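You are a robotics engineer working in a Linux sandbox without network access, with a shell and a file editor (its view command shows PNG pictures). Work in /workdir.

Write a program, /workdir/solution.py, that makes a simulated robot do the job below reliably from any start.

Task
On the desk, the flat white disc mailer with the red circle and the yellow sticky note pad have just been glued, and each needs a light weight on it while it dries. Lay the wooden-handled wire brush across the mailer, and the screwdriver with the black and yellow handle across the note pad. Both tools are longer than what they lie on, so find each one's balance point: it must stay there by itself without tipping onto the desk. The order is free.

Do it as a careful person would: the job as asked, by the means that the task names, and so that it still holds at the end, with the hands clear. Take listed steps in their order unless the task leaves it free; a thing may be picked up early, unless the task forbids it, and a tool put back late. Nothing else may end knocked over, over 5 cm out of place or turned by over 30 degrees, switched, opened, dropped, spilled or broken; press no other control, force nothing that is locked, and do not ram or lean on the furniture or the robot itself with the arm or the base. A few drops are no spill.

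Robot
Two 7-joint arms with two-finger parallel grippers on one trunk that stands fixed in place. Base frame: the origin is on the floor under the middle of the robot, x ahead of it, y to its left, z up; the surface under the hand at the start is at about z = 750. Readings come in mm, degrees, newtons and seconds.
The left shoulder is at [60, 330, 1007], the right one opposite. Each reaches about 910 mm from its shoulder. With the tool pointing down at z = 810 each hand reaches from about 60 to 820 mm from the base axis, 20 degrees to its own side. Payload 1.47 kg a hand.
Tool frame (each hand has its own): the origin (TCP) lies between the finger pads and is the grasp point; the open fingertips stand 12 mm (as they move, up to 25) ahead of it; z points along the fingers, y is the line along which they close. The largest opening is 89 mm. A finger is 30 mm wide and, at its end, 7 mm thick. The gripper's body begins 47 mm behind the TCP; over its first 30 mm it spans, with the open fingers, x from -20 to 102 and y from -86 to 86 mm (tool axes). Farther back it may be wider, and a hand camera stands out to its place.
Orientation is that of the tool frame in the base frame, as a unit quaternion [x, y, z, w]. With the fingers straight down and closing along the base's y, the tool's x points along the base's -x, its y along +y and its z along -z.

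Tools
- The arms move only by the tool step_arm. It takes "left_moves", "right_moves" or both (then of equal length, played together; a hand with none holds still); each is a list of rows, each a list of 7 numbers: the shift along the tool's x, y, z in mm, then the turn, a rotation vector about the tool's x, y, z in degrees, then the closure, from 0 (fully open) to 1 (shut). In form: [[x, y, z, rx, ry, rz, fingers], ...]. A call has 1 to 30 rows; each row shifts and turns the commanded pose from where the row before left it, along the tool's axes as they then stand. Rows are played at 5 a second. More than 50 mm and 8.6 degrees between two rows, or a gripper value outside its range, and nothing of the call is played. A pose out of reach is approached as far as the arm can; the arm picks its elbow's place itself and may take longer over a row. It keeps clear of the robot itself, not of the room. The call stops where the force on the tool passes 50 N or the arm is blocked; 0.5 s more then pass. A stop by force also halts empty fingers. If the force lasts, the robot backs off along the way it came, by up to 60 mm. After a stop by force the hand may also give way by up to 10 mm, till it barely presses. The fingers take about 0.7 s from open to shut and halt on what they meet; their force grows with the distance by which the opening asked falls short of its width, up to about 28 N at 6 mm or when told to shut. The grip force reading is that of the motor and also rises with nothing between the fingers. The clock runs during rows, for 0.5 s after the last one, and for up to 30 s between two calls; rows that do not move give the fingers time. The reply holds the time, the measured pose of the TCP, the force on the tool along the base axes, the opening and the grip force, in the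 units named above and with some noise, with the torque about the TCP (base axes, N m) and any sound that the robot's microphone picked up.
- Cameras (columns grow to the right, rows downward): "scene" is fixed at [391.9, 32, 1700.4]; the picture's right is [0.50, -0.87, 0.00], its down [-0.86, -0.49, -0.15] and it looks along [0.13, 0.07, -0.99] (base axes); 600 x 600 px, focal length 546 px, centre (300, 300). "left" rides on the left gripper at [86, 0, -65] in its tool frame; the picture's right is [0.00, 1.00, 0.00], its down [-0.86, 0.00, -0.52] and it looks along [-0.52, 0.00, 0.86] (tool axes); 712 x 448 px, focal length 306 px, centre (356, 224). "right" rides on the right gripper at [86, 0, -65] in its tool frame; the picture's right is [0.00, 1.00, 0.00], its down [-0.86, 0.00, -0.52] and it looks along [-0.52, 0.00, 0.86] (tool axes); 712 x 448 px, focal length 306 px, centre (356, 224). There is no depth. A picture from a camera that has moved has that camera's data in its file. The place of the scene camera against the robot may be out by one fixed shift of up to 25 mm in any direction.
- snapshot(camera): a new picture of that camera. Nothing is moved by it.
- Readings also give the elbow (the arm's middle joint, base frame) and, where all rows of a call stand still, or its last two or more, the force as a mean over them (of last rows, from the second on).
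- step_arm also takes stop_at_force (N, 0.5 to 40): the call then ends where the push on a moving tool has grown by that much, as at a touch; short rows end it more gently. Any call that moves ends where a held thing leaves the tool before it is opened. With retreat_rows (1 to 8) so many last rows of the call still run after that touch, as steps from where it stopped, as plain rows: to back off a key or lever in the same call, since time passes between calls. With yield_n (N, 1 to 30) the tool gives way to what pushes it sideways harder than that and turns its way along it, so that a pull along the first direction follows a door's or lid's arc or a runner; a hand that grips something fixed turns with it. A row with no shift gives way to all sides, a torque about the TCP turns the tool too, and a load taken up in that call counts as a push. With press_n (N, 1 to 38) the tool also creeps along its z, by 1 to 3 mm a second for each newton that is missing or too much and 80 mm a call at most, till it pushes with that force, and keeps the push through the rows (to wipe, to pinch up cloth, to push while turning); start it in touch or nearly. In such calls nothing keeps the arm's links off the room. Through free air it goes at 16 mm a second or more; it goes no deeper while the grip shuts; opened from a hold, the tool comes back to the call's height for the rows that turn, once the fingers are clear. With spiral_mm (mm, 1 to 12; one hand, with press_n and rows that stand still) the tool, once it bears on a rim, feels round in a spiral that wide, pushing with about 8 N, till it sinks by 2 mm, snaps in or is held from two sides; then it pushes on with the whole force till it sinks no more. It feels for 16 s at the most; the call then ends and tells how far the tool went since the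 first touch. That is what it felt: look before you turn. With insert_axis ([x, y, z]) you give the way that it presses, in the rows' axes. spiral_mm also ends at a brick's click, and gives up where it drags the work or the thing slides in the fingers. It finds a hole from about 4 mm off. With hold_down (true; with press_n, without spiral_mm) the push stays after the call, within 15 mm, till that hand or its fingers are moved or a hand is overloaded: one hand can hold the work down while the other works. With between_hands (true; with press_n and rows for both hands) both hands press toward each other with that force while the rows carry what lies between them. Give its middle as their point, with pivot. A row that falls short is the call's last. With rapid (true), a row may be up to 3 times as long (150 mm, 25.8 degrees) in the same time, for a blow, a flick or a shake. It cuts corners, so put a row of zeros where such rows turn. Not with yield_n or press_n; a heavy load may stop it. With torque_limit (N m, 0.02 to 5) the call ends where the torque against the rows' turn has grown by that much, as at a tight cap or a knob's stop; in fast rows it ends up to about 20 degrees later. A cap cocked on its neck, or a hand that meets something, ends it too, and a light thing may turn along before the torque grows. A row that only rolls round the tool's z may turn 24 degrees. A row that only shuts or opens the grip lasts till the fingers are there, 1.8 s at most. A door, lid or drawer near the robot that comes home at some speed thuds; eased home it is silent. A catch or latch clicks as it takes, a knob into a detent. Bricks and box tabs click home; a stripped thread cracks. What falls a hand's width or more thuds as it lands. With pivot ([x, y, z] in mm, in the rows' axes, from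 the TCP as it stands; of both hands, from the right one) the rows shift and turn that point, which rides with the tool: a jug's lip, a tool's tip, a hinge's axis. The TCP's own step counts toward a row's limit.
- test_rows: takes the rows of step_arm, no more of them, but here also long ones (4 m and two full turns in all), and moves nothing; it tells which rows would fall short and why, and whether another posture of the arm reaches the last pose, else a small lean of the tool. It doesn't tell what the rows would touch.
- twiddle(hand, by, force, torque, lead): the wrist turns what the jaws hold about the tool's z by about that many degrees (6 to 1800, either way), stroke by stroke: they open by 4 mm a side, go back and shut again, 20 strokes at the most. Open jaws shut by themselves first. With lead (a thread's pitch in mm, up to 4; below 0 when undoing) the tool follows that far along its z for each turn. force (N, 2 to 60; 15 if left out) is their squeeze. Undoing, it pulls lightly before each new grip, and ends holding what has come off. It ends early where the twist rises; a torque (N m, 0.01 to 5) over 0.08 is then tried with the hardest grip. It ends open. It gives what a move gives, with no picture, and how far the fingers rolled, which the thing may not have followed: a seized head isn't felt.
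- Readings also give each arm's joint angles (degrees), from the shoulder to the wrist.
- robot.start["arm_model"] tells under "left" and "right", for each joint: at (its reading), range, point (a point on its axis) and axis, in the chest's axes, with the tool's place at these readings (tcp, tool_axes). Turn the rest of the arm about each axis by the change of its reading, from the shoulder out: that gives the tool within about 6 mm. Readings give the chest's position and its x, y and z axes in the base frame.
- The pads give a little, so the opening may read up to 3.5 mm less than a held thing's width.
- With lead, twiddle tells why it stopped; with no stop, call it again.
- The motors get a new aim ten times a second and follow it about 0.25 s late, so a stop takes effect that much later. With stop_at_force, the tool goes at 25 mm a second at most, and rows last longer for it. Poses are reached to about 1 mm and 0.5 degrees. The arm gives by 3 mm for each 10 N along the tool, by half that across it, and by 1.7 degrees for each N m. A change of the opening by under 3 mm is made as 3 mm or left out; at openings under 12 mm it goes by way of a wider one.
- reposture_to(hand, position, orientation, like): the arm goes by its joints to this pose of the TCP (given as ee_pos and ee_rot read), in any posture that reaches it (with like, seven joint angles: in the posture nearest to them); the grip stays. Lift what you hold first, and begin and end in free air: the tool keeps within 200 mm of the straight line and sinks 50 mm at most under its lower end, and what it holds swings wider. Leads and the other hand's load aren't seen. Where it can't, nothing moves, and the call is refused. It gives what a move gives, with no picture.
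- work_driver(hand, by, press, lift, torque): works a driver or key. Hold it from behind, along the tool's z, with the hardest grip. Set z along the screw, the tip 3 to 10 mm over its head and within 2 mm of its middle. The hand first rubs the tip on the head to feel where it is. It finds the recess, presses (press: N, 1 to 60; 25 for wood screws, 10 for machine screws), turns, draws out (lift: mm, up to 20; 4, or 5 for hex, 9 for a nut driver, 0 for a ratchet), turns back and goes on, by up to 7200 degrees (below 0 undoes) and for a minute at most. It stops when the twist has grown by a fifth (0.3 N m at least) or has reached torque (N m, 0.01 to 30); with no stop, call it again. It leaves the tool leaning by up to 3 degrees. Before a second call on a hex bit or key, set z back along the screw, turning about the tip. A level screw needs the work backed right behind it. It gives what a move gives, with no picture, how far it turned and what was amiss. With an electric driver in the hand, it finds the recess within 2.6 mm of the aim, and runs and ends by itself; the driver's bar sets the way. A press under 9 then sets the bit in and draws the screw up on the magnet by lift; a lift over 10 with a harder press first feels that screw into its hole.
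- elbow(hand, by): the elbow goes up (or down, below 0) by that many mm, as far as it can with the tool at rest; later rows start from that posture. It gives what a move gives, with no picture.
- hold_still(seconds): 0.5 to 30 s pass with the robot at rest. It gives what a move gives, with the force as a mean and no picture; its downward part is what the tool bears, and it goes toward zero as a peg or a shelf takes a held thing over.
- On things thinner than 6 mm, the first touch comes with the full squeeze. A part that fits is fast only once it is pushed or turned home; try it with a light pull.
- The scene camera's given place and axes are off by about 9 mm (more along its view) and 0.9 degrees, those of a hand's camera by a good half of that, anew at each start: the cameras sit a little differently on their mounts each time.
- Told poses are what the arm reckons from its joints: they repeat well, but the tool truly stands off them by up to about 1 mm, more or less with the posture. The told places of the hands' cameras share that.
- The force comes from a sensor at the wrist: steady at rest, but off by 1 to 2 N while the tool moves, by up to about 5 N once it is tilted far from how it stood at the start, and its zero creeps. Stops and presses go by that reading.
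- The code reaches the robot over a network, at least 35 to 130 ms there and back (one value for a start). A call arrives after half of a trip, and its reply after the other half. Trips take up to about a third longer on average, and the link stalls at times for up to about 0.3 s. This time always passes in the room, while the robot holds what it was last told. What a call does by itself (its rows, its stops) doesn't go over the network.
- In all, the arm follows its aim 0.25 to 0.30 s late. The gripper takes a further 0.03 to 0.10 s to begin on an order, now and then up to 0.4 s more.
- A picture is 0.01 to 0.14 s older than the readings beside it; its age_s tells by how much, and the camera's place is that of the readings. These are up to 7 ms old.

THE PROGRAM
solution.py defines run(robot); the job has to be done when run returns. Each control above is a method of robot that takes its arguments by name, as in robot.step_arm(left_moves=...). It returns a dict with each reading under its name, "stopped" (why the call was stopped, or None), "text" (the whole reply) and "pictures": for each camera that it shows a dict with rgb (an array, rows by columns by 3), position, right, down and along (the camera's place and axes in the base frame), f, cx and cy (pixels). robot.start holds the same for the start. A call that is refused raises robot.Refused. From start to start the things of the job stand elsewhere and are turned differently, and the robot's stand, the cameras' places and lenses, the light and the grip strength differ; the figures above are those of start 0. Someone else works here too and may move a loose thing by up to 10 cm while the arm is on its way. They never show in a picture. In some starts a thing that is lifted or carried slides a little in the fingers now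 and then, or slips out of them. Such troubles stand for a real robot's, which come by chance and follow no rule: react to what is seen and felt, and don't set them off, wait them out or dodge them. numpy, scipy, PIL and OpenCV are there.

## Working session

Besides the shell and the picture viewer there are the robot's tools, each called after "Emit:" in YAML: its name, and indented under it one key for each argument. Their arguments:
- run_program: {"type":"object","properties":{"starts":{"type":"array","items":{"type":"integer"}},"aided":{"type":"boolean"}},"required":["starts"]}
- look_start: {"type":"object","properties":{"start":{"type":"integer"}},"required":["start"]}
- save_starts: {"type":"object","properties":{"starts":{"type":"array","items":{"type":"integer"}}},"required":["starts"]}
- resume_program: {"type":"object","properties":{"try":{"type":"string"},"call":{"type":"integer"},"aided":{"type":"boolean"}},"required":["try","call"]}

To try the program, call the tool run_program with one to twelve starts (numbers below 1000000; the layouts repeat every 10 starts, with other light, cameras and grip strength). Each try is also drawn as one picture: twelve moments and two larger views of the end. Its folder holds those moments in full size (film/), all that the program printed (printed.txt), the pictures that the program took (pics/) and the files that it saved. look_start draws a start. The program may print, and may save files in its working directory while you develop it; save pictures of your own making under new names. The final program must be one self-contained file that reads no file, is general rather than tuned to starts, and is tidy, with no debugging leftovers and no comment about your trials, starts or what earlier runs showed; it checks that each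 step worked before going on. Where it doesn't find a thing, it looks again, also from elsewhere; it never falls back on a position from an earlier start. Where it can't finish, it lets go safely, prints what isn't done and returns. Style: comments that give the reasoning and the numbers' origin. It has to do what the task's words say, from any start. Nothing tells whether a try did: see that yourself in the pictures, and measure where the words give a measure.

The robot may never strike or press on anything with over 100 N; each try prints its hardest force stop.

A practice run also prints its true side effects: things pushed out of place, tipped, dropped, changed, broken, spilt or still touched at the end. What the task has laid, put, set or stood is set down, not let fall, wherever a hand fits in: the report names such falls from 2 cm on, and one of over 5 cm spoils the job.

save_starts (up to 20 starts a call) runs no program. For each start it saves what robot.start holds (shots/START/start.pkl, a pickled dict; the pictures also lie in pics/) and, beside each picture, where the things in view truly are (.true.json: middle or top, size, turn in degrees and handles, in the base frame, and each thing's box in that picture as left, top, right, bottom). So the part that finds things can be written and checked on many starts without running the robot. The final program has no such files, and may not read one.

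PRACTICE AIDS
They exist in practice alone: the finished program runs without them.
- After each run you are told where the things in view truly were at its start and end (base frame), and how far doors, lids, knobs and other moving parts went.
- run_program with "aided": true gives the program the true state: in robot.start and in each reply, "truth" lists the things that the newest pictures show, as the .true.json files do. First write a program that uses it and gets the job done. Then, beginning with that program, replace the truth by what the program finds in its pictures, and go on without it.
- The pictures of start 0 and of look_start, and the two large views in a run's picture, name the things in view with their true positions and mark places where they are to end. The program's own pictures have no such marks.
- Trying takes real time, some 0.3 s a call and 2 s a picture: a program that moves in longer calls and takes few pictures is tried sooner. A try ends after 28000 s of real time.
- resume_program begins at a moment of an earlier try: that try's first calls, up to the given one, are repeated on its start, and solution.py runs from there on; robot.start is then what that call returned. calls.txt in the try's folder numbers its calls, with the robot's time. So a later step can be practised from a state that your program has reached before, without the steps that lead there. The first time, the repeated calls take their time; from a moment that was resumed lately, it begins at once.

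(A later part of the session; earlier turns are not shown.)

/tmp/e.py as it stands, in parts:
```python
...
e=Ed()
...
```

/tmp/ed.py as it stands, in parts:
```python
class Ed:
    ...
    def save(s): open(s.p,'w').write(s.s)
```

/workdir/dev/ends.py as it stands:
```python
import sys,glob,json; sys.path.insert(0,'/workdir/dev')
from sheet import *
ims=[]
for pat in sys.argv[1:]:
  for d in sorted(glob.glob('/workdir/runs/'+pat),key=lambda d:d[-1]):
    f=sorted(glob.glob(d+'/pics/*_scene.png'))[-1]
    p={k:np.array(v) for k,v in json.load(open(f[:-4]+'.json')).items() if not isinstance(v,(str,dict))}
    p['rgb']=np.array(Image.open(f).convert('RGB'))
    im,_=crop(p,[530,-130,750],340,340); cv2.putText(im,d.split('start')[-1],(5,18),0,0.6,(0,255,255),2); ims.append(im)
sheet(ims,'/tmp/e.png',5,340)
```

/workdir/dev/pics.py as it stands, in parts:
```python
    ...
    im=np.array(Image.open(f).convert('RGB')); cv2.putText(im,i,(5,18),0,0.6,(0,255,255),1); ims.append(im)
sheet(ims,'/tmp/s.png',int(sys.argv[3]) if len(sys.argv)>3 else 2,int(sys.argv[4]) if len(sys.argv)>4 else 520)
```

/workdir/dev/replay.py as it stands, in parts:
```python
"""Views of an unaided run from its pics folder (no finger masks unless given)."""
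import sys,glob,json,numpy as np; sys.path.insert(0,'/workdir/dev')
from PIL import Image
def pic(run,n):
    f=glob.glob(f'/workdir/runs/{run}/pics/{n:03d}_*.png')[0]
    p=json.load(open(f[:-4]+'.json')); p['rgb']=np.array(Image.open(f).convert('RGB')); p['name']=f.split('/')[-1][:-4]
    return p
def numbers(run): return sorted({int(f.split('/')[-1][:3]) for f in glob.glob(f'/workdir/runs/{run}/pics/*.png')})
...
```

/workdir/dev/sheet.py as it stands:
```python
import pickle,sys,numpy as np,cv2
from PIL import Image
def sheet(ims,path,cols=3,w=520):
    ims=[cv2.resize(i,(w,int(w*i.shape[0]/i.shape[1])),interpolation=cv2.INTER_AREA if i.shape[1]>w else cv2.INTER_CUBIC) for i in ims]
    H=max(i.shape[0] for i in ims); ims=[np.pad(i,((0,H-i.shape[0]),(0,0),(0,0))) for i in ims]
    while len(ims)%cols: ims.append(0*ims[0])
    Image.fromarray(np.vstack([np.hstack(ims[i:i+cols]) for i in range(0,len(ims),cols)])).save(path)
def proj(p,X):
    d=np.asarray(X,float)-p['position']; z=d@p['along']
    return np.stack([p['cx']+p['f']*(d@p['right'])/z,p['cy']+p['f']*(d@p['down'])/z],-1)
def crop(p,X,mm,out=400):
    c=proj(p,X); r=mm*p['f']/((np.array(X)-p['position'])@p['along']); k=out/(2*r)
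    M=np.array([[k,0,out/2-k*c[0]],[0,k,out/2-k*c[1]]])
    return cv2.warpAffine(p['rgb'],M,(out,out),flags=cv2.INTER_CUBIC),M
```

Emit:
run_program:
  starts: [201480,312591,423602,534713,645824,756935,867046,978157,189268,290379]

```text
start 201480: the program ran to its end; ended at 180 s after 109 calls; force stops 0; side effects: none; picture: runs/036_start201480/film.png
truly, at the start (base frame, mm): flat screwdriver middle [469.0, 165.0, 765.0], turned 92.0 degrees; sticky note pad middle [448.0, -13.0, 753.0], turned -44.0 degrees; wire brush middle [742.0, 184.0, 770.0], turned -10.0 degrees; disc mailer middle [712.0, 30.0, 756.0], turned 116.0 degrees; audio mixer guest level knob middle [583.0, -168.0, 788.0], turned to 0.0 degrees (shut 0.0, open 270.0); audio mixer deck level knob middle [583.0, -206.0, 788.0], turned to 0.0 degrees (shut 0.0, open 270.0); audio mixer mic level knob middle [583.0, -130.0, 788.0], turned to 0.0 degrees (shut 0.0, open 270.0); audio mixer guest pan knob middle [608.0, -168.0, 791.0], turned to 135.0 degrees (shut 0.0, open 270.0); audio mixer deck pan knob middle [608.0, -206.0, 791.0], turned to 135.0 degrees (shut 0.0, open 270.0); audio mixer computer level knob middle [583.0, -244.0, 788.0], turned to 135.0 degrees (shut 0.0, open 270.0); audio mixer mic pan knob middle [608.0, -130.0, 791.0], turned to 135.0 degrees (shut 0.0, open 270.0); audio mixer computer pan knob middle [608.0, -244.0, 791.0], turned to 135.0 degrees (shut 0.0, open 270.0); audio mixer guest bass knob middle [633.0, -168.0, 794.0], turned to 135.0 degrees (shut 0.0, open 270.0); audio mixer deck bass knob middle [633.0, -206.0, 794.0], turned to 135.0 degrees (shut 0.0, open 270.0); audio mixer mic bass knob middle [633.0, -130.0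, 794.0], turned to 135.0 degrees (shut 0.0, open 270.0); audio mixer computer bass knob middle [633.0, -244.0, 794.0], turned to 135.0 degrees (shut 0.0, open 270.0)
truly, at the end (base frame, mm): flat screwdriver middle [444.0, 7.0, 771.0], turned 150.0 degrees; sticky note pad middle [448.0, -13.0, 753.0], turned -44.0 degrees; wire brush middle [675.0, 34.0, 782.0], turned -10.0 degrees; disc mailer middle [712.0, 30.0, 756.0], turned 116.0 degrees; remote control power key middle [714.0, 423.0, 976.0], slid to -0.0 (shut 0.0, open 3.0)
truly, parts that move: audio mixer guest level knob turns from 0 (shut) to 270 (open) degrees: 0 at the start, 0 to 0 on the way, 0 at the end; audio mixer deck level knob turns from 0 (shut) to 270 (open) degrees: 0 at the start, 0 to 0 on the way, 0 at the end; audio mixer mic level knob turns from 0 (shut) to 270 (open) degrees: 0 at the start, 0 to 0 on the way, 0 at the end; audio mixer guest pan knob turns from 0 (shut) to 270 (open) degrees: 135 at the start, 135 to 135 on the way, 135 at the end; audio mixer deck pan knob turns from 0 (shut) to 270 (open) degrees: 135 at the start, 135 to 135 on the way, 135 at the end; audio mixer computer level knob turns from 0 (shut) to 270 (open) degrees: 135 at the start, 135 to 135 on the way, 135 at the end; audio mixer mic pan knob turns from 0 (shut) to 270 (open) degrees: 135 at the start, 135 to 135 on the way, 135 at the end; audio mixer computer pan knob turns from 0 (shut) to 270 (open) degrees: 135 at the start, 135 to 135 on the way, 135 at the end
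Done: the screwdriver across the note pad.
Done: the wire brush across the disc mailer.

start 312591: the program ran to its end; ended at 266 s after 147 calls; force stops 0; side effects: none; picture: runs/036_start312591/film.png
truly, at the start (base frame, mm): flat screwdriver middle [389.0, 116.0, 765.0], turned 81.0 degrees; sticky note pad middle [400.0, -300.0, 753.0], turned 73.0 degrees; wire brush middle [506.0, 99.0, 770.0], turned -114.0 degrees; disc mailer middle [697.0, -8.0, 756.0], turned 11.0 degrees; audio mixer guest level knob middle [533.0, -218.0, 788.0], turned to 0.0 degrees (shut 0.0, open 270.0); audio mixer mic level knob middle [533.0, -180.0, 788.0], turned to 0.0 degrees (shut 0.0, open 270.0); audio mixer deck level knob middle [533.0, -256.0, 788.0], turned to 0.0 degrees (shut 0.0, open 270.0); audio mixer guest pan knob middle [558.0, -218.0, 791.0], turned to 135.0 degrees (shut 0.0, open 270.0); audio mixer mic pan knob middle [558.0, -180.0, 791.0], turned to 135.0 degrees (shut 0.0, open 270.0); audio mixer computer level knob middle [533.0, -294.0, 788.0], turned to 135.0 degrees (shut 0.0, open 270.0); audio mixer deck pan knob middle [558.0, -256.0, 791.0], turned to 135.0 degrees (shut 0.0, open 270.0); audio mixer computer pan knob middle [558.0, -294.0, 791.0], turned to 135.0 degrees (shut 0.0, open 270.0); audio mixer guest bass knob middle [583.0, -218.0, 794.0], turned to 135.0 degrees (shut 0.0, open 270.0); audio mixer mic bass knob middle [583.0, -180.0, 794.0], turned to 135.0 degrees (shut 0.0, open 270.0); audio mixer deck bass knob middle [583.0, -256.0, 794.0], turned to 135.0 degrees (shut 0.0, open 270.0); audio mixer computer bass knob middle [583.0, -294.0, 794.0], turned to 135.0 degrees (shut 0.0,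 open 270.0)
truly, at the end (base frame, mm): flat screwdriver middle [394.0, -279.0, 771.0], turned 58.0 degrees; sticky note pad middle [400.0, -300.0, 753.0], turned 73.0 degrees; wire brush middle [709.0, 27.0, 782.0], turned -110.0 degrees; disc mailer middle [697.0, -8.0, 756.0], turned 11.0 degrees; remote control power key middle [664.0, 373.0, 976.0], slid to -0.0 (shut 0.0, open 3.0); audio mixer main fader middle [559.0, -372.0, 792.0], slid to 30.0 (shut 0.0, open 60.0); audio mixer computer level knob middle [533.0, -294.0, 788.0], turned to 135.0 degrees (shut 0.0, open 270.0); audio mixer computer pan knob middle [558.0, -294.0, 791.0], turned to 135.0 degrees (shut 0.0, open 270.0); audio mixer deck level knob middle [533.0, -256.0, 788.0], turned to 0.0 degrees (shut 0.0, open 270.0); remote control input key middle [701.0, 366.0, 976.0], slid to -0.0 (shut 0.0, open 3.0); audio mixer computer bass knob middle [583.0, -294.0, 794.0], turned to 135.0 degrees (shut 0.0, open 270.0); audio mixer deck pan knob middle [558.0, -256.0, 791.0], turned to 135.0 degrees (shut 0.0, open 270.0)
truly, parts that move: audio mixer guest level knob turns from 0 (shut) to 270 (open) degrees: 0 at the start, 0 to 0 on the way, 0 at the end; audio mixer mic level knob turns from 0 (shut) to 270 (open) degrees: 0 at the start, 0 to 0 on the way, 0 at the end; audio mixer deck level knob turns from 0 (shut) to 270 (open) degrees: 0 at the start, 0 to 0 on the way, 0 at the end; audio mixer guest pan knob turns from 0 (shut) to 270 (open) degrees: 135 at the start, 135 to 135 on the way, 135 at the end; audio mixer mic pan knob turns from 0 (shut) to 270 (open) degrees: 135 at the start, 135 to 135 on the way, 135 at the end; audio mixer computer level knob turns from 0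 (shut) to 270 (open) degrees: 135 at the start, 135 to 135 on the way, 135 at the end; audio mixer deck pan knob turns from 0 (shut) to 270 (open) degrees: 135 at the start, 135 to 135 on the way, 135 at the end; audio mixer computer pan knob turns from 0 (shut) to 270 (open) degrees: 135 at the start, 135 to 135 on the way, 135 at the end
Setback: the wire brush slid in the fingers.
Done: the screwdriver across the note pad.
Done: the wire brush across the disc mailer.

start 423602: the program ran to its end; ended at 172 s after 103 calls; force stops 0; side effects: none; picture: runs/036_start423602/film.png
truly, at the start (base frame, mm): flat screwdriver middle [483.0, 131.0, 765.0], turned -173.0 degrees; sticky note pad middle [469.0, -189.0, 753.0], turned -74.0 degrees; wire brush middle [803.0, 134.0, 770.0], turned -9.0 degrees; disc mailer middle [689.0, -41.0, 756.0], turned 108.0 degrees; remote control power key middle [714.0, 373.0, 976.0], slid to -0.0 (shut 0.0, open 3.0); audio mixer guest level knob middle [583.0, -218.0, 788.0], turned to 0.0 degrees (shut 0.0, open 270.0); audio mixer mic level knob middle [583.0, -180.0, 788.0], turned to 0.0 degrees (shut 0.0, open 270.0); audio mixer deck level knob middle [583.0, -256.0, 788.0], turned to 0.0 degrees (shut 0.0, open 270.0); audio mixer guest pan knob middle [608.0, -218.0, 791.0], turned to 135.0 degrees (shut 0.0, open 270.0); audio mixer mic pan knob middle [608.0, -180.0, 791.0], turned to 135.0 degrees (shut 0.0, open 270.0); audio mixer computer level knob middle [583.0, -294.0, 788.0], turned to 135.0 degrees (shut 0.0, open 270.0); audio mixer deck pan knob middle [608.0, -256.0, 791.0], turned to 135.0 degrees (shut 0.0, open 270.0); audio mixer computer pan knob middle [608.0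, -294.0, 791.0], turned to 135.0 degrees (shut 0.0, open 270.0); audio mixer guest bass knob middle [633.0, -218.0, 794.0], turned to 135.0 degrees (shut 0.0, open 270.0); audio mixer mic bass knob middle [633.0, -180.0, 794.0], turned to 135.0 degrees (shut 0.0, open 270.0); remote control input key middle [751.0, 366.0, 976.0], slid to -0.0 (shut 0.0, open 3.0)
truly, at the end (base frame, mm): flat screwdriver middle [473.0, -170.0, 771.0], turned 120.0 degrees; sticky note pad middle [469.0, -189.0, 753.0], turned -74.0 degrees; wire brush middle [660.0, -36.0, 782.0], turned -10.0 degrees; disc mailer middle [689.0, -41.0, 756.0], turned 108.0 degrees; audio mixer main fader middle [609.0, -372.0, 792.0], slid to 30.0 (shut 0.0, open 60.0); audio mixer computer level knob middle [583.0, -294.0, 788.0], turned to 135.0 degrees (shut 0.0, open 270.0)
truly, parts that move: remote control power key slides from 0 (shut) to 3 (open) mm: -0 at the start, -0 to -0 on the way, -0 at the end; audio mixer guest level knob turns from 0 (shut) to 270 (open) degrees: 0 at the start, 0 to 0 on the way, 0 at the end; audio mixer mic level knob turns from 0 (shut) to 270 (open) degrees: 0 at the start, 0 to 0 on the way, 0 at the end; audio mixer deck level knob turns from 0 (shut) to 270 (open) degrees: 0 at the start, 0 to 0 on the way, 0 at the end; audio mixer guest pan knob turns from 0 (shut) to 270 (open) degrees: 135 at the start, 135 to 135 on the way, 135 at the end; audio mixer mic pan knob turns from 0 (shut) to 270 (open) degrees: 135 at the start, 135 to 135 on the way, 135 at the end; audio mixer computer level knob turns from 0 (shut) to 270 (open) degrees: 135 at the start, 135 to 135 on the way, 135 at the end; audio mixer deck pan knob turns from 0 (shut) to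 270 (open) degrees: 135 at the start, 135 to 135 on the way, 135 at the end
Done: the screwdriver across the note pad.
Done: the wire brush across the disc mailer.

start 534713: the program ran to its end; ended at 168 s after 109 calls; force stops 0; side effects: none; picture: runs/036_start534713/film.png
truly, at the start (base frame, mm): flat screwdriver middle [387.0, 106.0, 765.0], turned 91.0 degrees; sticky note pad middle [351.0, -159.0, 753.0], turned -34.0 degrees; wire brush middle [629.0, 202.0, 770.0], turned 11.0 degrees; disc mailer middle [521.0, 54.0, 756.0], turned -174.0 degrees; audio mixer mic level knob middle [483.0, -130.0, 788.0], turned to 0.0 degrees (shut 0.0, open 270.0); audio mixer mic pan knob middle [508.0, -130.0, 791.0], turned to 135.0 degrees (shut 0.0, open 270.0); audio mixer guest level knob middle [483.0, -168.0, 788.0], turned to 0.0 degrees (shut 0.0, open 270.0); audio mixer guest pan knob middle [508.0, -168.0, 791.0], turned to 135.0 degrees (shut 0.0, open 270.0); audio mixer mic bass knob middle [533.0, -130.0, 794.0], turned to 135.0 degrees (shut 0.0, open 270.0); audio mixer guest bass knob middle [533.0, -168.0, 794.0], turned to 135.0 degrees (shut 0.0, open 270.0); audio mixer mic treble knob middle [559.0, -130.0, 797.0], turned to 135.0 degrees (shut 0.0, open 270.0); audio mixer deck level knob middle [483.0, -206.0, 788.0], turned to 0.0 degrees (shut 0.0, open 270.0); audio mixer deck pan knob middle [508.0, -206.0, 791.0], turned to 135.0 degrees (shut 0.0, open 270.0); audio mixer guest treble knob middle [559.0, -168.0, 797.0], turned to 135.0 degrees (shut 0.0, open 270.0); audio mixer deck bass knob middle [533.0, -206.0, 794.0], turned to 135.0 degrees (shut 0.0, open 270.0); audio mixer mic gain knob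 middle [584.0, -130.0, 800.0], turned to 0.0 degrees (shut 0.0, open 270.0)
truly, at the end (base frame, mm): flat screwdriver middle [343.0, -137.0, 768.0], turned 157.0 degrees; sticky note pad middle [351.0, -159.0, 753.0], turned -34.0 degrees; wire brush middle [485.0, 48.0, 782.0], turned 10.0 degrees; disc mailer middle [521.0, 54.0, 756.0], turned -174.0 degrees; audio mixer main fader middle [509.0, -322.0, 792.0], slid to 30.0 (shut 0.0, open 60.0); audio mixer computer level knob middle [483.0, -244.0, 788.0], turned to 135.0 degrees (shut 0.0, open 270.0); audio mixer computer pan knob middle [508.0, -244.0, 791.0], turned to 135.0 degrees (shut 0.0, open 270.0); audio mixer phones knob middle [579.0, -322.0, 799.0], turned to 0.0 degrees (shut 0.0, open 270.0); audio mixer deck level knob middle [483.0, -206.0, 788.0], turned to 0.0 degrees (shut 0.0, open 270.0); audio mixer computer bass knob middle [533.0, -244.0, 794.0], turned to 135.0 degrees (shut 0.0, open 270.0); audio mixer deck pan knob middle [508.0, -206.0, 791.0], turned to 135.0 degrees (shut 0.0, open 270.0); audio mixer phantom key middle [582.0, -287.0, 796.0], slid to -0.0 (shut 0.0, open 3.0); audio mixer computer treble knob middle [559.0, -244.0, 797.0], turned to 135.0 degrees (shut 0.0, open 270.0)
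truly, parts that move: audio mixer mic level knob turns from 0 (shut) to 270 (open) degrees: 0 at the start, 0 to 0 on the way, 0 at the end; audio mixer mic pan knob turns from 0 (shut) to 270 (open) degrees: 135 at the start, 135 to 135 on the way, 135 at the end; audio mixer guest level knob turns from 0 (shut) to 270 (open) degrees: 0 at the start, 0 to 0 on the way, 0 at the end; audio mixer guest pan knob turns from 0 (shut) to 270 (open) degrees: 135 at the start, 135 to 135 on the way, 135 at the end; audio mixer mic bass knob turns from 0 (shut) to 270 (open) degrees: 135 at the start, 135 to 135 on the way, 135 at the end; audio mixer guest bass knob turns from 0 (shut) to 270 (open) degrees: 135 at the start, 135 to 135 on the way, 135 at the end; audio mixer mic treble knob turns from 0 (shut) to 270 (open) degrees: 135 at the start, 135 to 135 on the way, 135 at the end; audio mixer deck level knob turns from 0 (shut) to 270 (open) degrees: 0 at the start, 0 to 0 on the way, 0 at the end
Done: the screwdriver across the note pad.
Done: the wire brush across the disc mailer.

start 645824: the program ran to its end; ended at 201 s after 138 calls; force stops 0; side effects: none; picture: runs/036_start645824/film.png
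truly, at the start (base frame, mm): flat screwdriver middle [442.0, 39.0, 765.0], turned -110.0 degrees; sticky note pad middle [488.0, -270.0, 753.0], turned 95.0 degrees; wire brush middle [775.0, 186.0, 770.0], turned 7.0 degrees; disc mailer middle [586.0, 41.0, 756.0], turned 177.0 degrees; remote control power key middle [714.0, 423.0, 976.0], slid to -0.0 (shut 0.0, open 3.0); audio mixer guest level knob middle [583.0, -168.0, 788.0], turned to 0.0 degrees (shut 0.0, open 270.0); audio mixer deck level knob middle [583.0, -206.0, 788.0], turned to 0.0 degrees (shut 0.0, open 270.0); audio mixer mic level knob middle [583.0, -130.0, 788.0], turned to 0.0 degrees (shut 0.0, open 270.0); audio mixer computer level knob middle [583.0, -244.0, 788.0], turned to 135.0 degrees (shut 0.0, open 270.0); remote control input key middle [751.0, 416.0, 976.0], slid to -0.0 (shut 0.0, open 3.0); audio mixer guest pan knob middle [608.0, -168.0, 791.0], turned to 135.0 degrees (shut 0.0, open 270.0); audio mixer deck pan knob middle [608.0, -206.0, 791.0], turned to 135.0 degrees (shut 0.0, open 270.0); audio mixer mic pan knob middle [608.0, -130.0, 791.0], turned to 135.0 degrees (shut 0.0, open 270.0); audio mixer computer pan knob middle [608.0, -244.0, 791.0], turned to 135.0 degrees (shut 0.0, open 270.0); audio mixer guest bass knob middle [633.0, -168.0, 794.0], turned to 135.0 degrees (shut 0.0, open 270.0); audio mixer deck bass knob middle [633.0, -206.0, 794.0], turned to 135.0 degrees (shut 0.0, open 270.0)
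truly, at the end (base frame, mm): flat screwdriver middle [481.0, -287.0, 771.0], turned -70.0 degrees; sticky note pad middle [488.0, -270.0, 753.0], turned 95.0 degrees; wire brush middle [551.0, 35.0, 782.0], turned 10.0 degrees; disc mailer middle [586.0, 41.0, 756.0], turned 177.0 degrees; remote control power key middle [714.0, 423.0, 976.0], slid to -0.0 (shut 0.0, open 3.0)
truly, parts that move: remote control power key slides from 0 (shut) to 3 (open) mm: -0 at the start, -0 to -0 on the way, -0 at the end; audio mixer guest level knob turns from 0 (shut) to 270 (open) degrees: 0 at the start, 0 to 0 on the way, 0 at the end; audio mixer deck level knob turns from 0 (shut) to 270 (open) degrees: 0 at the start, 0 to 0 on the way, 0 at the end; audio mixer mic level knob turns from 0 (shut) to 270 (open) degrees: 0 at the start, 0 to 0 on the way, 0 at the end; audio mixer computer level knob turns from 0 (shut) to 270 (open) degrees: 135 at the start, 135 to 135 on the way, 135 at the end; remote control input key slides from 0 (shut) to 3 (open) mm: -0 at the start, -0 to -0 on the way, -0 at the end; audio mixer guest pan knob turns from 0 (shut) to 270 (open) degrees: 135 at the start, 135 to 135 on the way, 135 at the end; audio mixer deck pan knob turns from 0 (shut) to 270 (open) degrees: 135 at the start, 135 to 135 on the way, 135 at the end
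Done: the screwdriver across the note pad.
Done: the wire brush across the disc mailer.

start 756935: the program ran to its end; ended at 215 s after 128 calls; force stops 0; side effects: none; picture: runs/036_start756935/film.png
truly, at the start (base frame, mm): flat screwdriver middle [339.0, 66.0, 765.0], turned -70.0 degrees; sticky note pad middle [428.0, -96.0, 753.0], turned 98.0 degrees; wire brush middle [624.0, 147.0, 770.0], turned -6.0 degrees; disc mailer middle [597.0, -41.0, 756.0], turned 97.0 degrees; remote control power key middle [614.0, 373.0, 976.0], slid to -0.0 (shut 0.0, open 3.0); remote control middle [685.0, 360.0, 963.0], turned 80.0 degrees; audio mixer mic level knob middle [483.0, -180.0, 788.0], turned to 0.0 degrees (shut 0.0, open 270.0); audio mixer mic pan knob middle [508.0, -180.0, 791.0], turned to 135.0 degrees (shut 0.0, open 270.0); audio mixer mic bass knob middle [533.0, -180.0, 794.0], turned to 135.0 degrees (shut 0.0, open 270.0); audio mixer guest level knob middle [483.0, -218.0, 788.0], turned to 0.0 degrees (shut 0.0, open 270.0); audio mixer guest pan knob middle [508.0, -218.0, 791.0], turned to 135.0 degrees (shut 0.0, open 270.0); audio mixer mic treble knob middle [559.0, -180.0, 797.0], turned to 135.0 degrees (shut 0.0, open 270.0); audio mixer guest bass knob middle [533.0, -218.0, 794.0], turned to 135.0 degrees (shut 0.0, open 270.0); audio mixer deck level knob middle [483.0, -256.0, 788.0], turned to 0.0 degrees (shut 0.0, open 270.0); audio mixer guest treble knob middle [559.0, -218.0, 797.0], turned to 135.0 degrees (shut 0.0, open 270.0); audio mixer deck pan knob middle [508.0, -256.0, 791.0], turned to 135.0 degrees (shut 0.0, open 270.0)
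truly, at the end (base frame, mm): flat screwdriver middle [420.0, -116.0, 771.0], turned -77.0 degrees; sticky note pad middle [428.0, -96.0, 753.0], turned 98.0 degrees; wire brush middle [568.0, -31.0, 782.0], turned -20.0 degrees; disc mailer middle [597.0, -41.0, 756.0], turned 97.0 degrees; audio mixer main fader middle [509.0, -372.0, 792.0], slid to 30.0 (shut 0.0, open 60.0); audio mixer computer level knob middle [483.0, -294.0, 788.0], turned to 135.0 degrees (shut 0.0, open 270.0); audio mixer computer pan knob middle [508.0, -294.0, 791.0], turned to 135.0 degrees (shut 0.0, open 270.0); audio mixer deck level knob middle [483.0, -256.0, 788.0], turned to 0.0 degrees (shut 0.0, open 270.0); audio mixer computer bass knob middle [533.0, -294.0, 794.0], turned to 135.0 degrees (shut 0.0, open 270.0); audio mixer deck pan knob middle [508.0, -256.0, 791.0], turned to 135.0 degrees (shut 0.0, open 270.0); audio mixer guest level knob middle [483.0, -218.0, 788.0], turned to 0.0 degrees (shut 0.0, open 270.0); audio mixer computer treble knob middle [559.0, -294.0, 797.0], turned to 135.0 degrees (shut 0.0, open 270.0); audio mixer deck bass knob middle [533.0, -256.0, 794.0], turned to 135.0 degrees (shut 0.0, open 270.0); audio mixer phantom key middle [582.0, -337.0, 796.0], slid to -0.0 (shut 0.0, open 3.0); audio mixer guest pan knob middle [508.0, -218.0, 791.0], turned to 135.0 degrees (shut 0.0, open 270.0); audio mixer computer gain knob middle [584.0, -294.0, 800.0], turned to 135.0 degrees (shut 0.0, open 270.0)
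truly, parts that move: remote control power key slides from 0 (shut) to 3 (open) mm: -0 at the start, -0 to -0 on the way, -0 at the end; audio mixer mic level knob turns from 0 (shut) to 270 (open) degrees: 0 at the start, 0 to 0 on the way, 0 at the end; audio mixer mic pan knob turns from 0 (shut) to 270 (open) degrees: 135 at the start, 135 to 135 on the way, 135 at the end; audio mixer mic bass knob turns from 0 (shut) to 270 (open) degrees: 135 at the start, 135 to 135 on the way, 135 at the end; audio mixer guest level knob turns from 0 (shut) to 270 (open) degrees: 0 at the start, 0 to 0 on the way, 0 at the end; audio mixer guest pan knob turns from 0 (shut) to 270 (open) degrees: 135 at the start, 135 to 135 on the way, 135 at the end; audio mixer mic treble knob turns from 0 (shut) to 270 (open) degrees: 135 at the start, 135 to 135 on the way, 135 at the end; audio mixer guest bass knob turns from 0 (shut) to 270 (open) degrees: 135 at the start, 135 to 135 on the way, 135 at the end
Setback: the wire brush slid in the fingers.
Done: the screwdriver across the note pad.
Done: the wire brush across the disc mailer.

start 867046: the program ran to its end; ended at 193 s after 116 calls; force stops 0; side effects: none; picture: runs/036_start867046/film.png
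truly, at the start (base frame, mm): flat screwdriver middle [396.0, -21.0, 765.0], turned 79.0 degrees; sticky note pad middle [446.0, -320.0, 753.0], turned -62.0 degrees; wire brush middle [719.0, 117.0, 770.0], turned -179.0 degrees; disc mailer middle [599.0, -67.0, 756.0], turned 36.0 degrees; remote control power key middle [664.0, 323.0, 976.0], slid to -0.0 (shut 0.0, open 3.0); audio mixer guest level knob middle [533.0, -268.0, 788.0], turned to 0.0 degrees (shut 0.0, open 270.0); audio mixer mic level knob middle [533.0, -230.0, 788.0], turned to 0.0 degrees (shut 0.0, open 270.0); audio mixer deck level knob middle [533.0, -306.0, 788.0], turned to 0.0 degrees (shut 0.0, open 270.0); audio mixer computer level knob middle [533.0, -344.0, 788.0], turned to 135.0 degrees (shut 0.0, open 270.0); audio mixer guest pan knob middle [558.0, -268.0, 791.0], turned to 135.0 degrees (shut 0.0, open 270.0); remote control input key middle [701.0, 316.0, 976.0], slid to -0.0 (shut 0.0, open 3.0); audio mixer mic pan knob middle [558.0, -230.0, 791.0], turned to 135.0 degrees (shut 0.0, open 270.0); audio mixer deck pan knob middle [558.0, -306.0, 791.0], turned to 135.0 degrees (shut 0.0, open 270.0); audio mixer computer pan knob middle [558.0, -344.0, 791.0], turned to 135.0 degrees (shut 0.0, open 270.0); audio mixer guest bass knob middle [583.0, -268.0, 794.0], turned to 135.0 degrees (shut 0.0, open 270.0); audio mixer mic bass knob middle [583.0, -230.0, 794.0], turned to 135.0 degrees (shut 0.0, open 270.0)
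truly, at the end (base frame, mm): flat screwdriver middle [464.0, -333.0, 771.0], turned -78.0 degrees; sticky note pad middle [446.0, -320.0, 753.0], turned -62.0 degrees; wire brush middle [636.0, -66.0, 782.0], turned 180.0 degrees; disc mailer middle [599.0, -67.0, 756.0], turned 36.0 degrees; audio mixer computer level knob middle [533.0, -344.0, 788.0], turned to 135.0 degrees (shut 0.0, open 270.0); audio mixer main fader middle [559.0, -422.0, 792.0], slid to 30.0 (shut 0.0, open 60.0); audio mixer deck level knob middle [533.0, -306.0, 788.0], turned to 0.0 degrees (shut 0.0, open 270.0); audio mixer computer pan knob middle [558.0, -344.0, 791.0], turned to 135.0 degrees (shut 0.0, open 270.0); remote control power key middle [664.0, 323.0, 976.0], slid to -0.0 (shut 0.0, open 3.0); audio mixer deck pan knob middle [558.0, -306.0, 791.0], turned to 135.0 degrees (shut 0.0, open 270.0); audio mixer guest level knob middle [533.0, -268.0, 788.0], turned to 0.0 degrees (shut 0.0, open 270.0); audio mixer computer bass knob middle [583.0, -344.0, 794.0], turned to 135.0 degrees (shut 0.0, open 270.0); audio mixer guest pan knob middle [558.0, -268.0, 791.0], turned to 135.0 degrees (shut 0.0, open 270.0); audio mixer deck bass knob middle [583.0, -306.0, 794.0], turned to 135.0 degrees (shut 0.0, open 270.0); audio mixer mic level knob middle [533.0, -230.0, 788.0], turned to 0.0 degrees (shut 0.0, open 270.0); audio mixer computer treble knob middle [609.0, -344.0, 797.0], turned to 135.0 degrees (shut 0.0, open 270.0)
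truly, parts that move: remote control power key slides from 0 (shut) to 3 (open) mm: -0 at the start, -0 to -0 on the way, -0 at the end; audio mixer guest level knob turns from 0 (shut) to 270 (open) degrees: 0 at the start, 0 to 0 on the way, 0 at the end; audio mixer mic level knob turns from 0 (shut) to 270 (open) degrees: 0 at the start, 0 to 0 on the way, 0 at the end; audio mixer deck level knob turns from 0 (shut) to 270 (open) degrees: 0 at the start, 0 to 0 on the way, 0 at the end; audio mixer computer level knob turns from 0 (shut) to 270 (open) degrees: 135 at the start, 135 to 135 on the way, 135 at the end; audio mixer guest pan knob turns from 0 (shut) to 270 (open) degrees: 135 at the start, 135 to 135 on the way, 135 at the end; remote control input key slides from 0 (shut) to 3 (open) mm: -0 at the start, -0 to -0 on the way, -0 at the end; audio mixer mic pan knob turns from 0 (shut) to 270 (open) degrees: 135 at the start, 135 to 135 on the way, 135 at the end
Done: the screwdriver across the note pad.
Done: the wire brush across the disc mailer.

start 978157: the program ran to its end; ended at 260 s after 150 calls; force stops 0; side effects: none; picture: runs/036_start978157/film.png
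truly, at the start (base frame, mm): flat screwdriver middle [470.0, 30.0, 765.0], turned 90.0 degrees; sticky note pad middle [461.0, -188.0, 753.0], turned 143.0 degrees; wire brush middle [706.0, 94.0, 770.0], turned -9.0 degrees; disc mailer middle [622.0, -32.0, 756.0], turned 180.0 degrees; remote control input key middle [751.0, 366.0, 976.0], slid to -0.0 (shut 0.0, open 3.0); remote control louder key middle [785.0, 360.0, 976.0], slid to -0.0 (shut 0.0, open 3.0); remote control middle [785.0, 360.0, 963.0], turned 80.0 degrees; audio mixer guest level knob middle [583.0, -218.0, 788.0], turned to 0.0 degrees (shut 0.0, open 270.0); audio mixer mic level knob middle [583.0, -180.0, 788.0], turned to 0.0 degrees (shut 0.0, open 270.0); audio mixer deck level knob middle [583.0, -256.0, 788.0], turned to 0.0 degrees (shut 0.0, open 270.0); audio mixer computer level knob middle [583.0, -294.0, 788.0], turned to 135.0 degrees (shut 0.0, open 270.0); audio mixer guest pan knob middle [608.0, -218.0, 791.0], turned to 135.0 degrees (shut 0.0, open 270.0); audio mixer mic pan knob middle [608.0, -180.0, 791.0], turned to 135.0 degrees (shut 0.0, open 270.0); audio mixer deck pan knob middle [608.0, -256.0, 791.0], turned to 135.0 degrees (shut 0.0, open 270.0); audio mixer computer pan knob middle [608.0, -294.0, 791.0], turned to 135.0 degrees (shut 0.0, open 270.0); audio mixer guest bass knob middle [633.0, -218.0, 794.0], turned to 135.0 degrees (shut 0.0, open 270.0)
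truly, at the end (base frame, mm): flat screwdriver middle [440.0, -186.0, 771.0], turned 128.0 degrees; sticky note pad middle [461.0, -188.0, 753.0], turned 143.0 degrees; wire brush middle [587.0, -27.0, 782.0], turned -10.0 degrees; disc mailer middle [622.0, -32.0, 756.0], turned 180.0 degrees; audio mixer main fader middle [609.0, -372.0, 792.0], slid to 30.0 (shut 0.0, open 60.0); audio mixer computer level knob middle [583.0, -294.0, 788.0], turned to 135.0 degrees (shut 0.0, open 270.0)
truly, parts that move: remote control input key slides from 0 (shut) to 3 (open) mm: -0 at the start, -0 to -0 on the way, -0 at the end; remote control louder key slides from 0 (shut) to 3 (open) mm: -0 at the start, -0 to -0 on the way, -0 at the end; audio mixer guest level knob turns from 0 (shut) to 270 (open) degrees: 0 at the start, 0 to 0 on the way, 0 at the end; audio mixer mic level knob turns from 0 (shut) to 270 (open) degrees: 0 at the start, 0 to 0 on the way, 0 at the end; audio mixer deck level knob turns from 0 (shut) to 270 (open) degrees: 0 at the start, 0 to 0 on the way, 0 at the end; audio mixer computer level knob turns from 0 (shut) to 270 (open) degrees: 135 at the start, 135 to 135 on the way, 135 at the end; audio mixer guest pan knob turns from 0 (shut) to 270 (open) degrees: 135 at the start, 135 to 135 on the way, 135 at the end; audio mixer mic pan knob turns from 0 (shut) to 270 (open) degrees: 135 at the start, 135 to 135 on the way, 135 at the end
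Setback: the wire brush slid in the fingers.
Setback: the wire brush slid in the fingers.
Done: the screwdriver across the note pad.
Done: the wire brush across the disc mailer.

start 189268: the program ran to its end; ended at 172 s after 105 calls; force stops 0; side effects: none; picture: runs/036_start189268/film.png
truly, at the start (base frame, mm): flat screwdriver middle [405.0, -58.0, 765.0], turned -82.0 degrees; sticky note pad middle [387.0, -350.0, 753.0], turned 23.0 degrees; wire brush middle [616.0, 156.0, 770.0], turned 0.0 degrees; disc mailer middle [588.0, -15.0, 756.0], turned -158.0 degrees; audio mixer computer bass knob middle [583.0, -294.0, 794.0], turned to 135.0 degrees (shut 0.0, open 270.0); audio mixer computer pan knob middle [558.0, -294.0, 791.0], turned to 135.0 degrees (shut 0.0, open 270.0); audio mixer computer treble knob middle [609.0, -294.0, 797.0], turned to 135.0 degrees (shut 0.0, open 270.0); mixer output plug middle [684.0, -337.0, 832.0], turned -90.0 degrees; audio mixer main fader middle [559.0, -372.0, 792.0], slid to 30.0 (shut 0.0, open 60.0); mixer computer plug middle [684.0, -294.0, 832.0], turned -90.0 degrees; audio mixer computer level knob middle [533.0, -294.0, 788.0], turned to 135.0 degrees (shut 0.0, open 270.0); audio mixer computer gain knob middle [634.0, -294.0, 800.0], turned to 135.0 degrees (shut 0.0, open 270.0); audio mixer phantom key middle [632.0, -337.0, 796.0], slid to -0.0 (shut 0.0, open 3.0); audio mixer phones knob middle [629.0, -372.0, 799.0], turned to 0.0 degrees (shut 0.0, open 270.0); audio mixer deck bass knob middle [583.0, -256.0, 794.0], turned to 135.0 degrees (shut 0.0, open 270.0); audio mixer deck pan knob middle [558.0, -256.0, 791.0], turned to 135.0 degrees (shut 0.0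, open 270.0)
truly, at the end (base frame, mm): flat screwdriver middle [369.0, -349.0, 771.0], turned -141.0 degrees; sticky note pad middle [387.0, -350.0, 753.0], turned 23.0 degrees; wire brush middle [553.0, -14.0, 782.0], turned 0.0 degrees; disc mailer middle [588.0, -15.0, 756.0], turned -158.0 degrees; remote control power key middle [664.0, 373.0, 976.0], slid to -0.0 (shut 0.0, open 3.0); audio mixer main fader middle [559.0, -372.0, 792.0], slid to 30.0 (shut 0.0, open 60.0); audio mixer computer level knob middle [533.0, -294.0, 788.0], turned to 135.0 degrees (shut 0.0, open 270.0); audio mixer computer pan knob middle [558.0, -294.0, 791.0], turned to 135.0 degrees (shut 0.0, open 270.0); audio mixer deck level knob middle [533.0, -256.0, 788.0], turned to 0.0 degrees (shut 0.0, open 270.0); audio mixer computer bass knob middle [583.0, -294.0, 794.0], turned to 135.0 degrees (shut 0.0, open 270.0); audio mixer deck pan knob middle [558.0, -256.0, 791.0], turned to 135.0 degrees (shut 0.0, open 270.0)
truly, parts that move: audio mixer computer bass knob turns from 0 (shut) to 270 (open) degrees: 135 at the start, 135 to 135 on the way, 135 at the end; audio mixer computer pan knob turns from 0 (shut) to 270 (open) degrees: 135 at the start, 135 to 135 on the way, 135 at the end; audio mixer computer treble knob turns from 0 (shut) to 270 (open) degrees: 135 at the start, 135 to 135 on the way, 135 at the end; audio mixer main fader slides from 0 (shut) to 60 (open) mm: 30 at the start, 30 to 30 on the way, 30 at the end; audio mixer computer level knob turns from 0 (shut) to 270 (open) degrees: 135 at the start, 135 to 135 on the way, 135 at the end; audio mixer computer gain knob turns from 0 (shut) to 270 (open) degrees: 135 at the start, 135 to 135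 on the way, 135 at the end; audio mixer phantom key slides from 0 (shut) to 3 (open) mm: -0 at the start, -0 to -0 on the way, -0 at the end; audio mixer phones knob turns from 0 (shut) to 270 (open) degrees: 0 at the start, 0 to 0 on the way, 0 at the end
Done: the screwdriver across the note pad.
Done: the wire brush across the disc mailer.

start 290379: the program ran to its end; ended at 185 s after 108 calls; force stops 0; side effects: none; picture: runs/036_start290379/film.png
truly, at the start (base frame, mm): flat screwdriver middle [420.0, 30.0, 765.0], turned 90.0 degrees; sticky note pad middle [437.0, -184.0, 753.0], turned -26.0 degrees; wire brush middle [729.0, 125.0, 770.0], turned -179.0 degrees; disc mailer middle [643.0, -13.0, 756.0], turned 149.0 degrees; audio mixer mic level knob middle [533.0, -180.0, 788.0], turned to 0.0 degrees (shut 0.0, open 270.0); audio mixer guest level knob middle [533.0, -218.0, 788.0], turned to 0.0 degrees (shut 0.0, open 270.0); audio mixer deck level knob middle [533.0, -256.0, 788.0], turned to 0.0 degrees (shut 0.0, open 270.0); audio mixer mic pan knob middle [558.0, -180.0, 791.0], turned to 135.0 degrees (shut 0.0, open 270.0); audio mixer guest pan knob middle [558.0, -218.0, 791.0], turned to 135.0 degrees (shut 0.0, open 270.0); audio mixer deck pan knob middle [558.0, -256.0, 791.0], turned to 135.0 degrees (shut 0.0, open 270.0); audio mixer computer level knob middle [533.0, -294.0, 788.0], turned to 135.0 degrees (shut 0.0, open 270.0); audio mixer mic bass knob middle [583.0, -180.0, 794.0], turned to 135.0 degrees (shut 0.0, open 270.0); audio mixer guest bass knob middle [583.0, -218.0, 794.0], turned to 135.0 degrees (shut 0.0, open 270.0); audio mixer computer pan knob middle [558.0, -294.0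, 791.0], turned to 135.0 degrees (shut 0.0, open 270.0); audio mixer deck bass knob middle [583.0, -256.0, 794.0], turned to 135.0 degrees (shut 0.0, open 270.0); audio mixer mic treble knob middle [609.0, -180.0, 797.0], turned to 135.0 degrees (shut 0.0, open 270.0)
truly, at the end (base frame, mm): flat screwdriver middle [450.0, -185.0, 771.0], turned -65.0 degrees; sticky note pad middle [436.0, -184.0, 753.0], turned -27.0 degrees; wire brush middle [681.0, -12.0, 782.0], turned 180.0 degrees; disc mailer middle [643.0, -13.0, 756.0], turned 149.0 degrees; audio mixer main fader middle [559.0, -372.0, 792.0], slid to 30.0 (shut 0.0, open 60.0); audio mixer computer level knob middle [533.0, -294.0, 788.0], turned to 135.0 degrees (shut 0.0, open 270.0); audio mixer computer pan knob middle [558.0, -294.0, 791.0], turned to 135.0 degrees (shut 0.0, open 270.0); audio mixer deck level knob middle [533.0, -256.0, 788.0], turned to 0.0 degrees (shut 0.0, open 270.0); audio mixer computer bass knob middle [583.0, -294.0, 794.0], turned to 135.0 degrees (shut 0.0, open 270.0); audio mixer deck pan knob middle [558.0, -256.0, 791.0], turned to 135.0 degrees (shut 0.0, open 270.0); audio mixer guest level knob middle [533.0, -218.0, 788.0], turned to 0.0 degrees (shut 0.0, open 270.0)
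truly, parts that move: audio mixer mic level knob turns from 0 (shut) to 270 (open) degrees: 0 at the start, 0 to 0 on the way, 0 at the end; audio mixer guest level knob turns from 0 (shut) to 270 (open) degrees: 0 at the start, 0 to 0 on the way, 0 at the end; audio mixer deck level knob turns from 0 (shut) to 270 (open) degrees: 0 at the start, 0 to 0 on the way, 0 at the end; audio mixer mic pan knob turns from 0 (shut) to 270 (open) degrees: 135 at the start, 135 to 135 on the way, 135 at the end; audio mixer guest pan knob turns from 0 (shut) to 270 (open) degrees: 135 at the start, 135 to 135 on the way, 135 at the end; audio mixer deck pan knob turns from 0 (shut) to 270 (open) degrees: 135 at the start, 135 to 135 on the way, 135 at the end; audio mixer computer level knob turns from 0 (shut) to 270 (open) degrees: 135 at the start, 135 to 135 on the way, 135 at the end; audio mixer mic bass knob turns from 0 (shut) to 270 (open) degrees: 135 at the start, 135 to 135 on the way, 135 at the end
Done: the screwdriver across the note pad.
Done: the wire brush across the disc mailer.
```

```bash
cd /workdir; python3 dev/ends.py '036_*'; python3 - <<'E'
import sys; sys.path.insert(0,'/workdir/dev')
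from replay import *; from sheet import *
R='036_start534713'; N=numbers(R); names=[pic(R,n)['name'] for n in N]; print(' '.join(names))
k=[i for i,a in enumerate(names) if 'scene' in a and N[i]>20][0]
ims=[]
for n in (16,N[k-12],N[k-2],N[k-1],N[-1]):
    p=pic(R,n); q={a:np.array(b) for a,b in p.items() if a!='name'}
    im=cv2.resize(p['rgb'][:,132:580],(340,340)) if n in(N[k-12],N[k-2]) else crop(q,[387,106,765] if n==16 else [343,-137,770],130,340)[0]
    cv2.putText(im,p['name'],(5,18),0,0.6,(0,255,255),2); ims.append(im)
Image.fromarray(np.vstack([np.array(Image.open('/tmp/e.png')),np.hstack(ims)])).save('/tmp/s.png')
E
```

```text
000_scene 003_left 007_right 008_scene 012_right 016_scene 020_left 023_left 027_left 029_left 033_left 036_left 041_left 043_left 046_left 048_left 050_left 052_left 055_left 057_left 059_left 061_left 064_left 066_left 068_left 072_left 078_left 082_scene 086_left 089_left 091_left 096_left 099_left 101_left 103_left 105_left 107_left 110_left 112_left 114_left 116_left 118_left 122_left 128_left 132_scene
```

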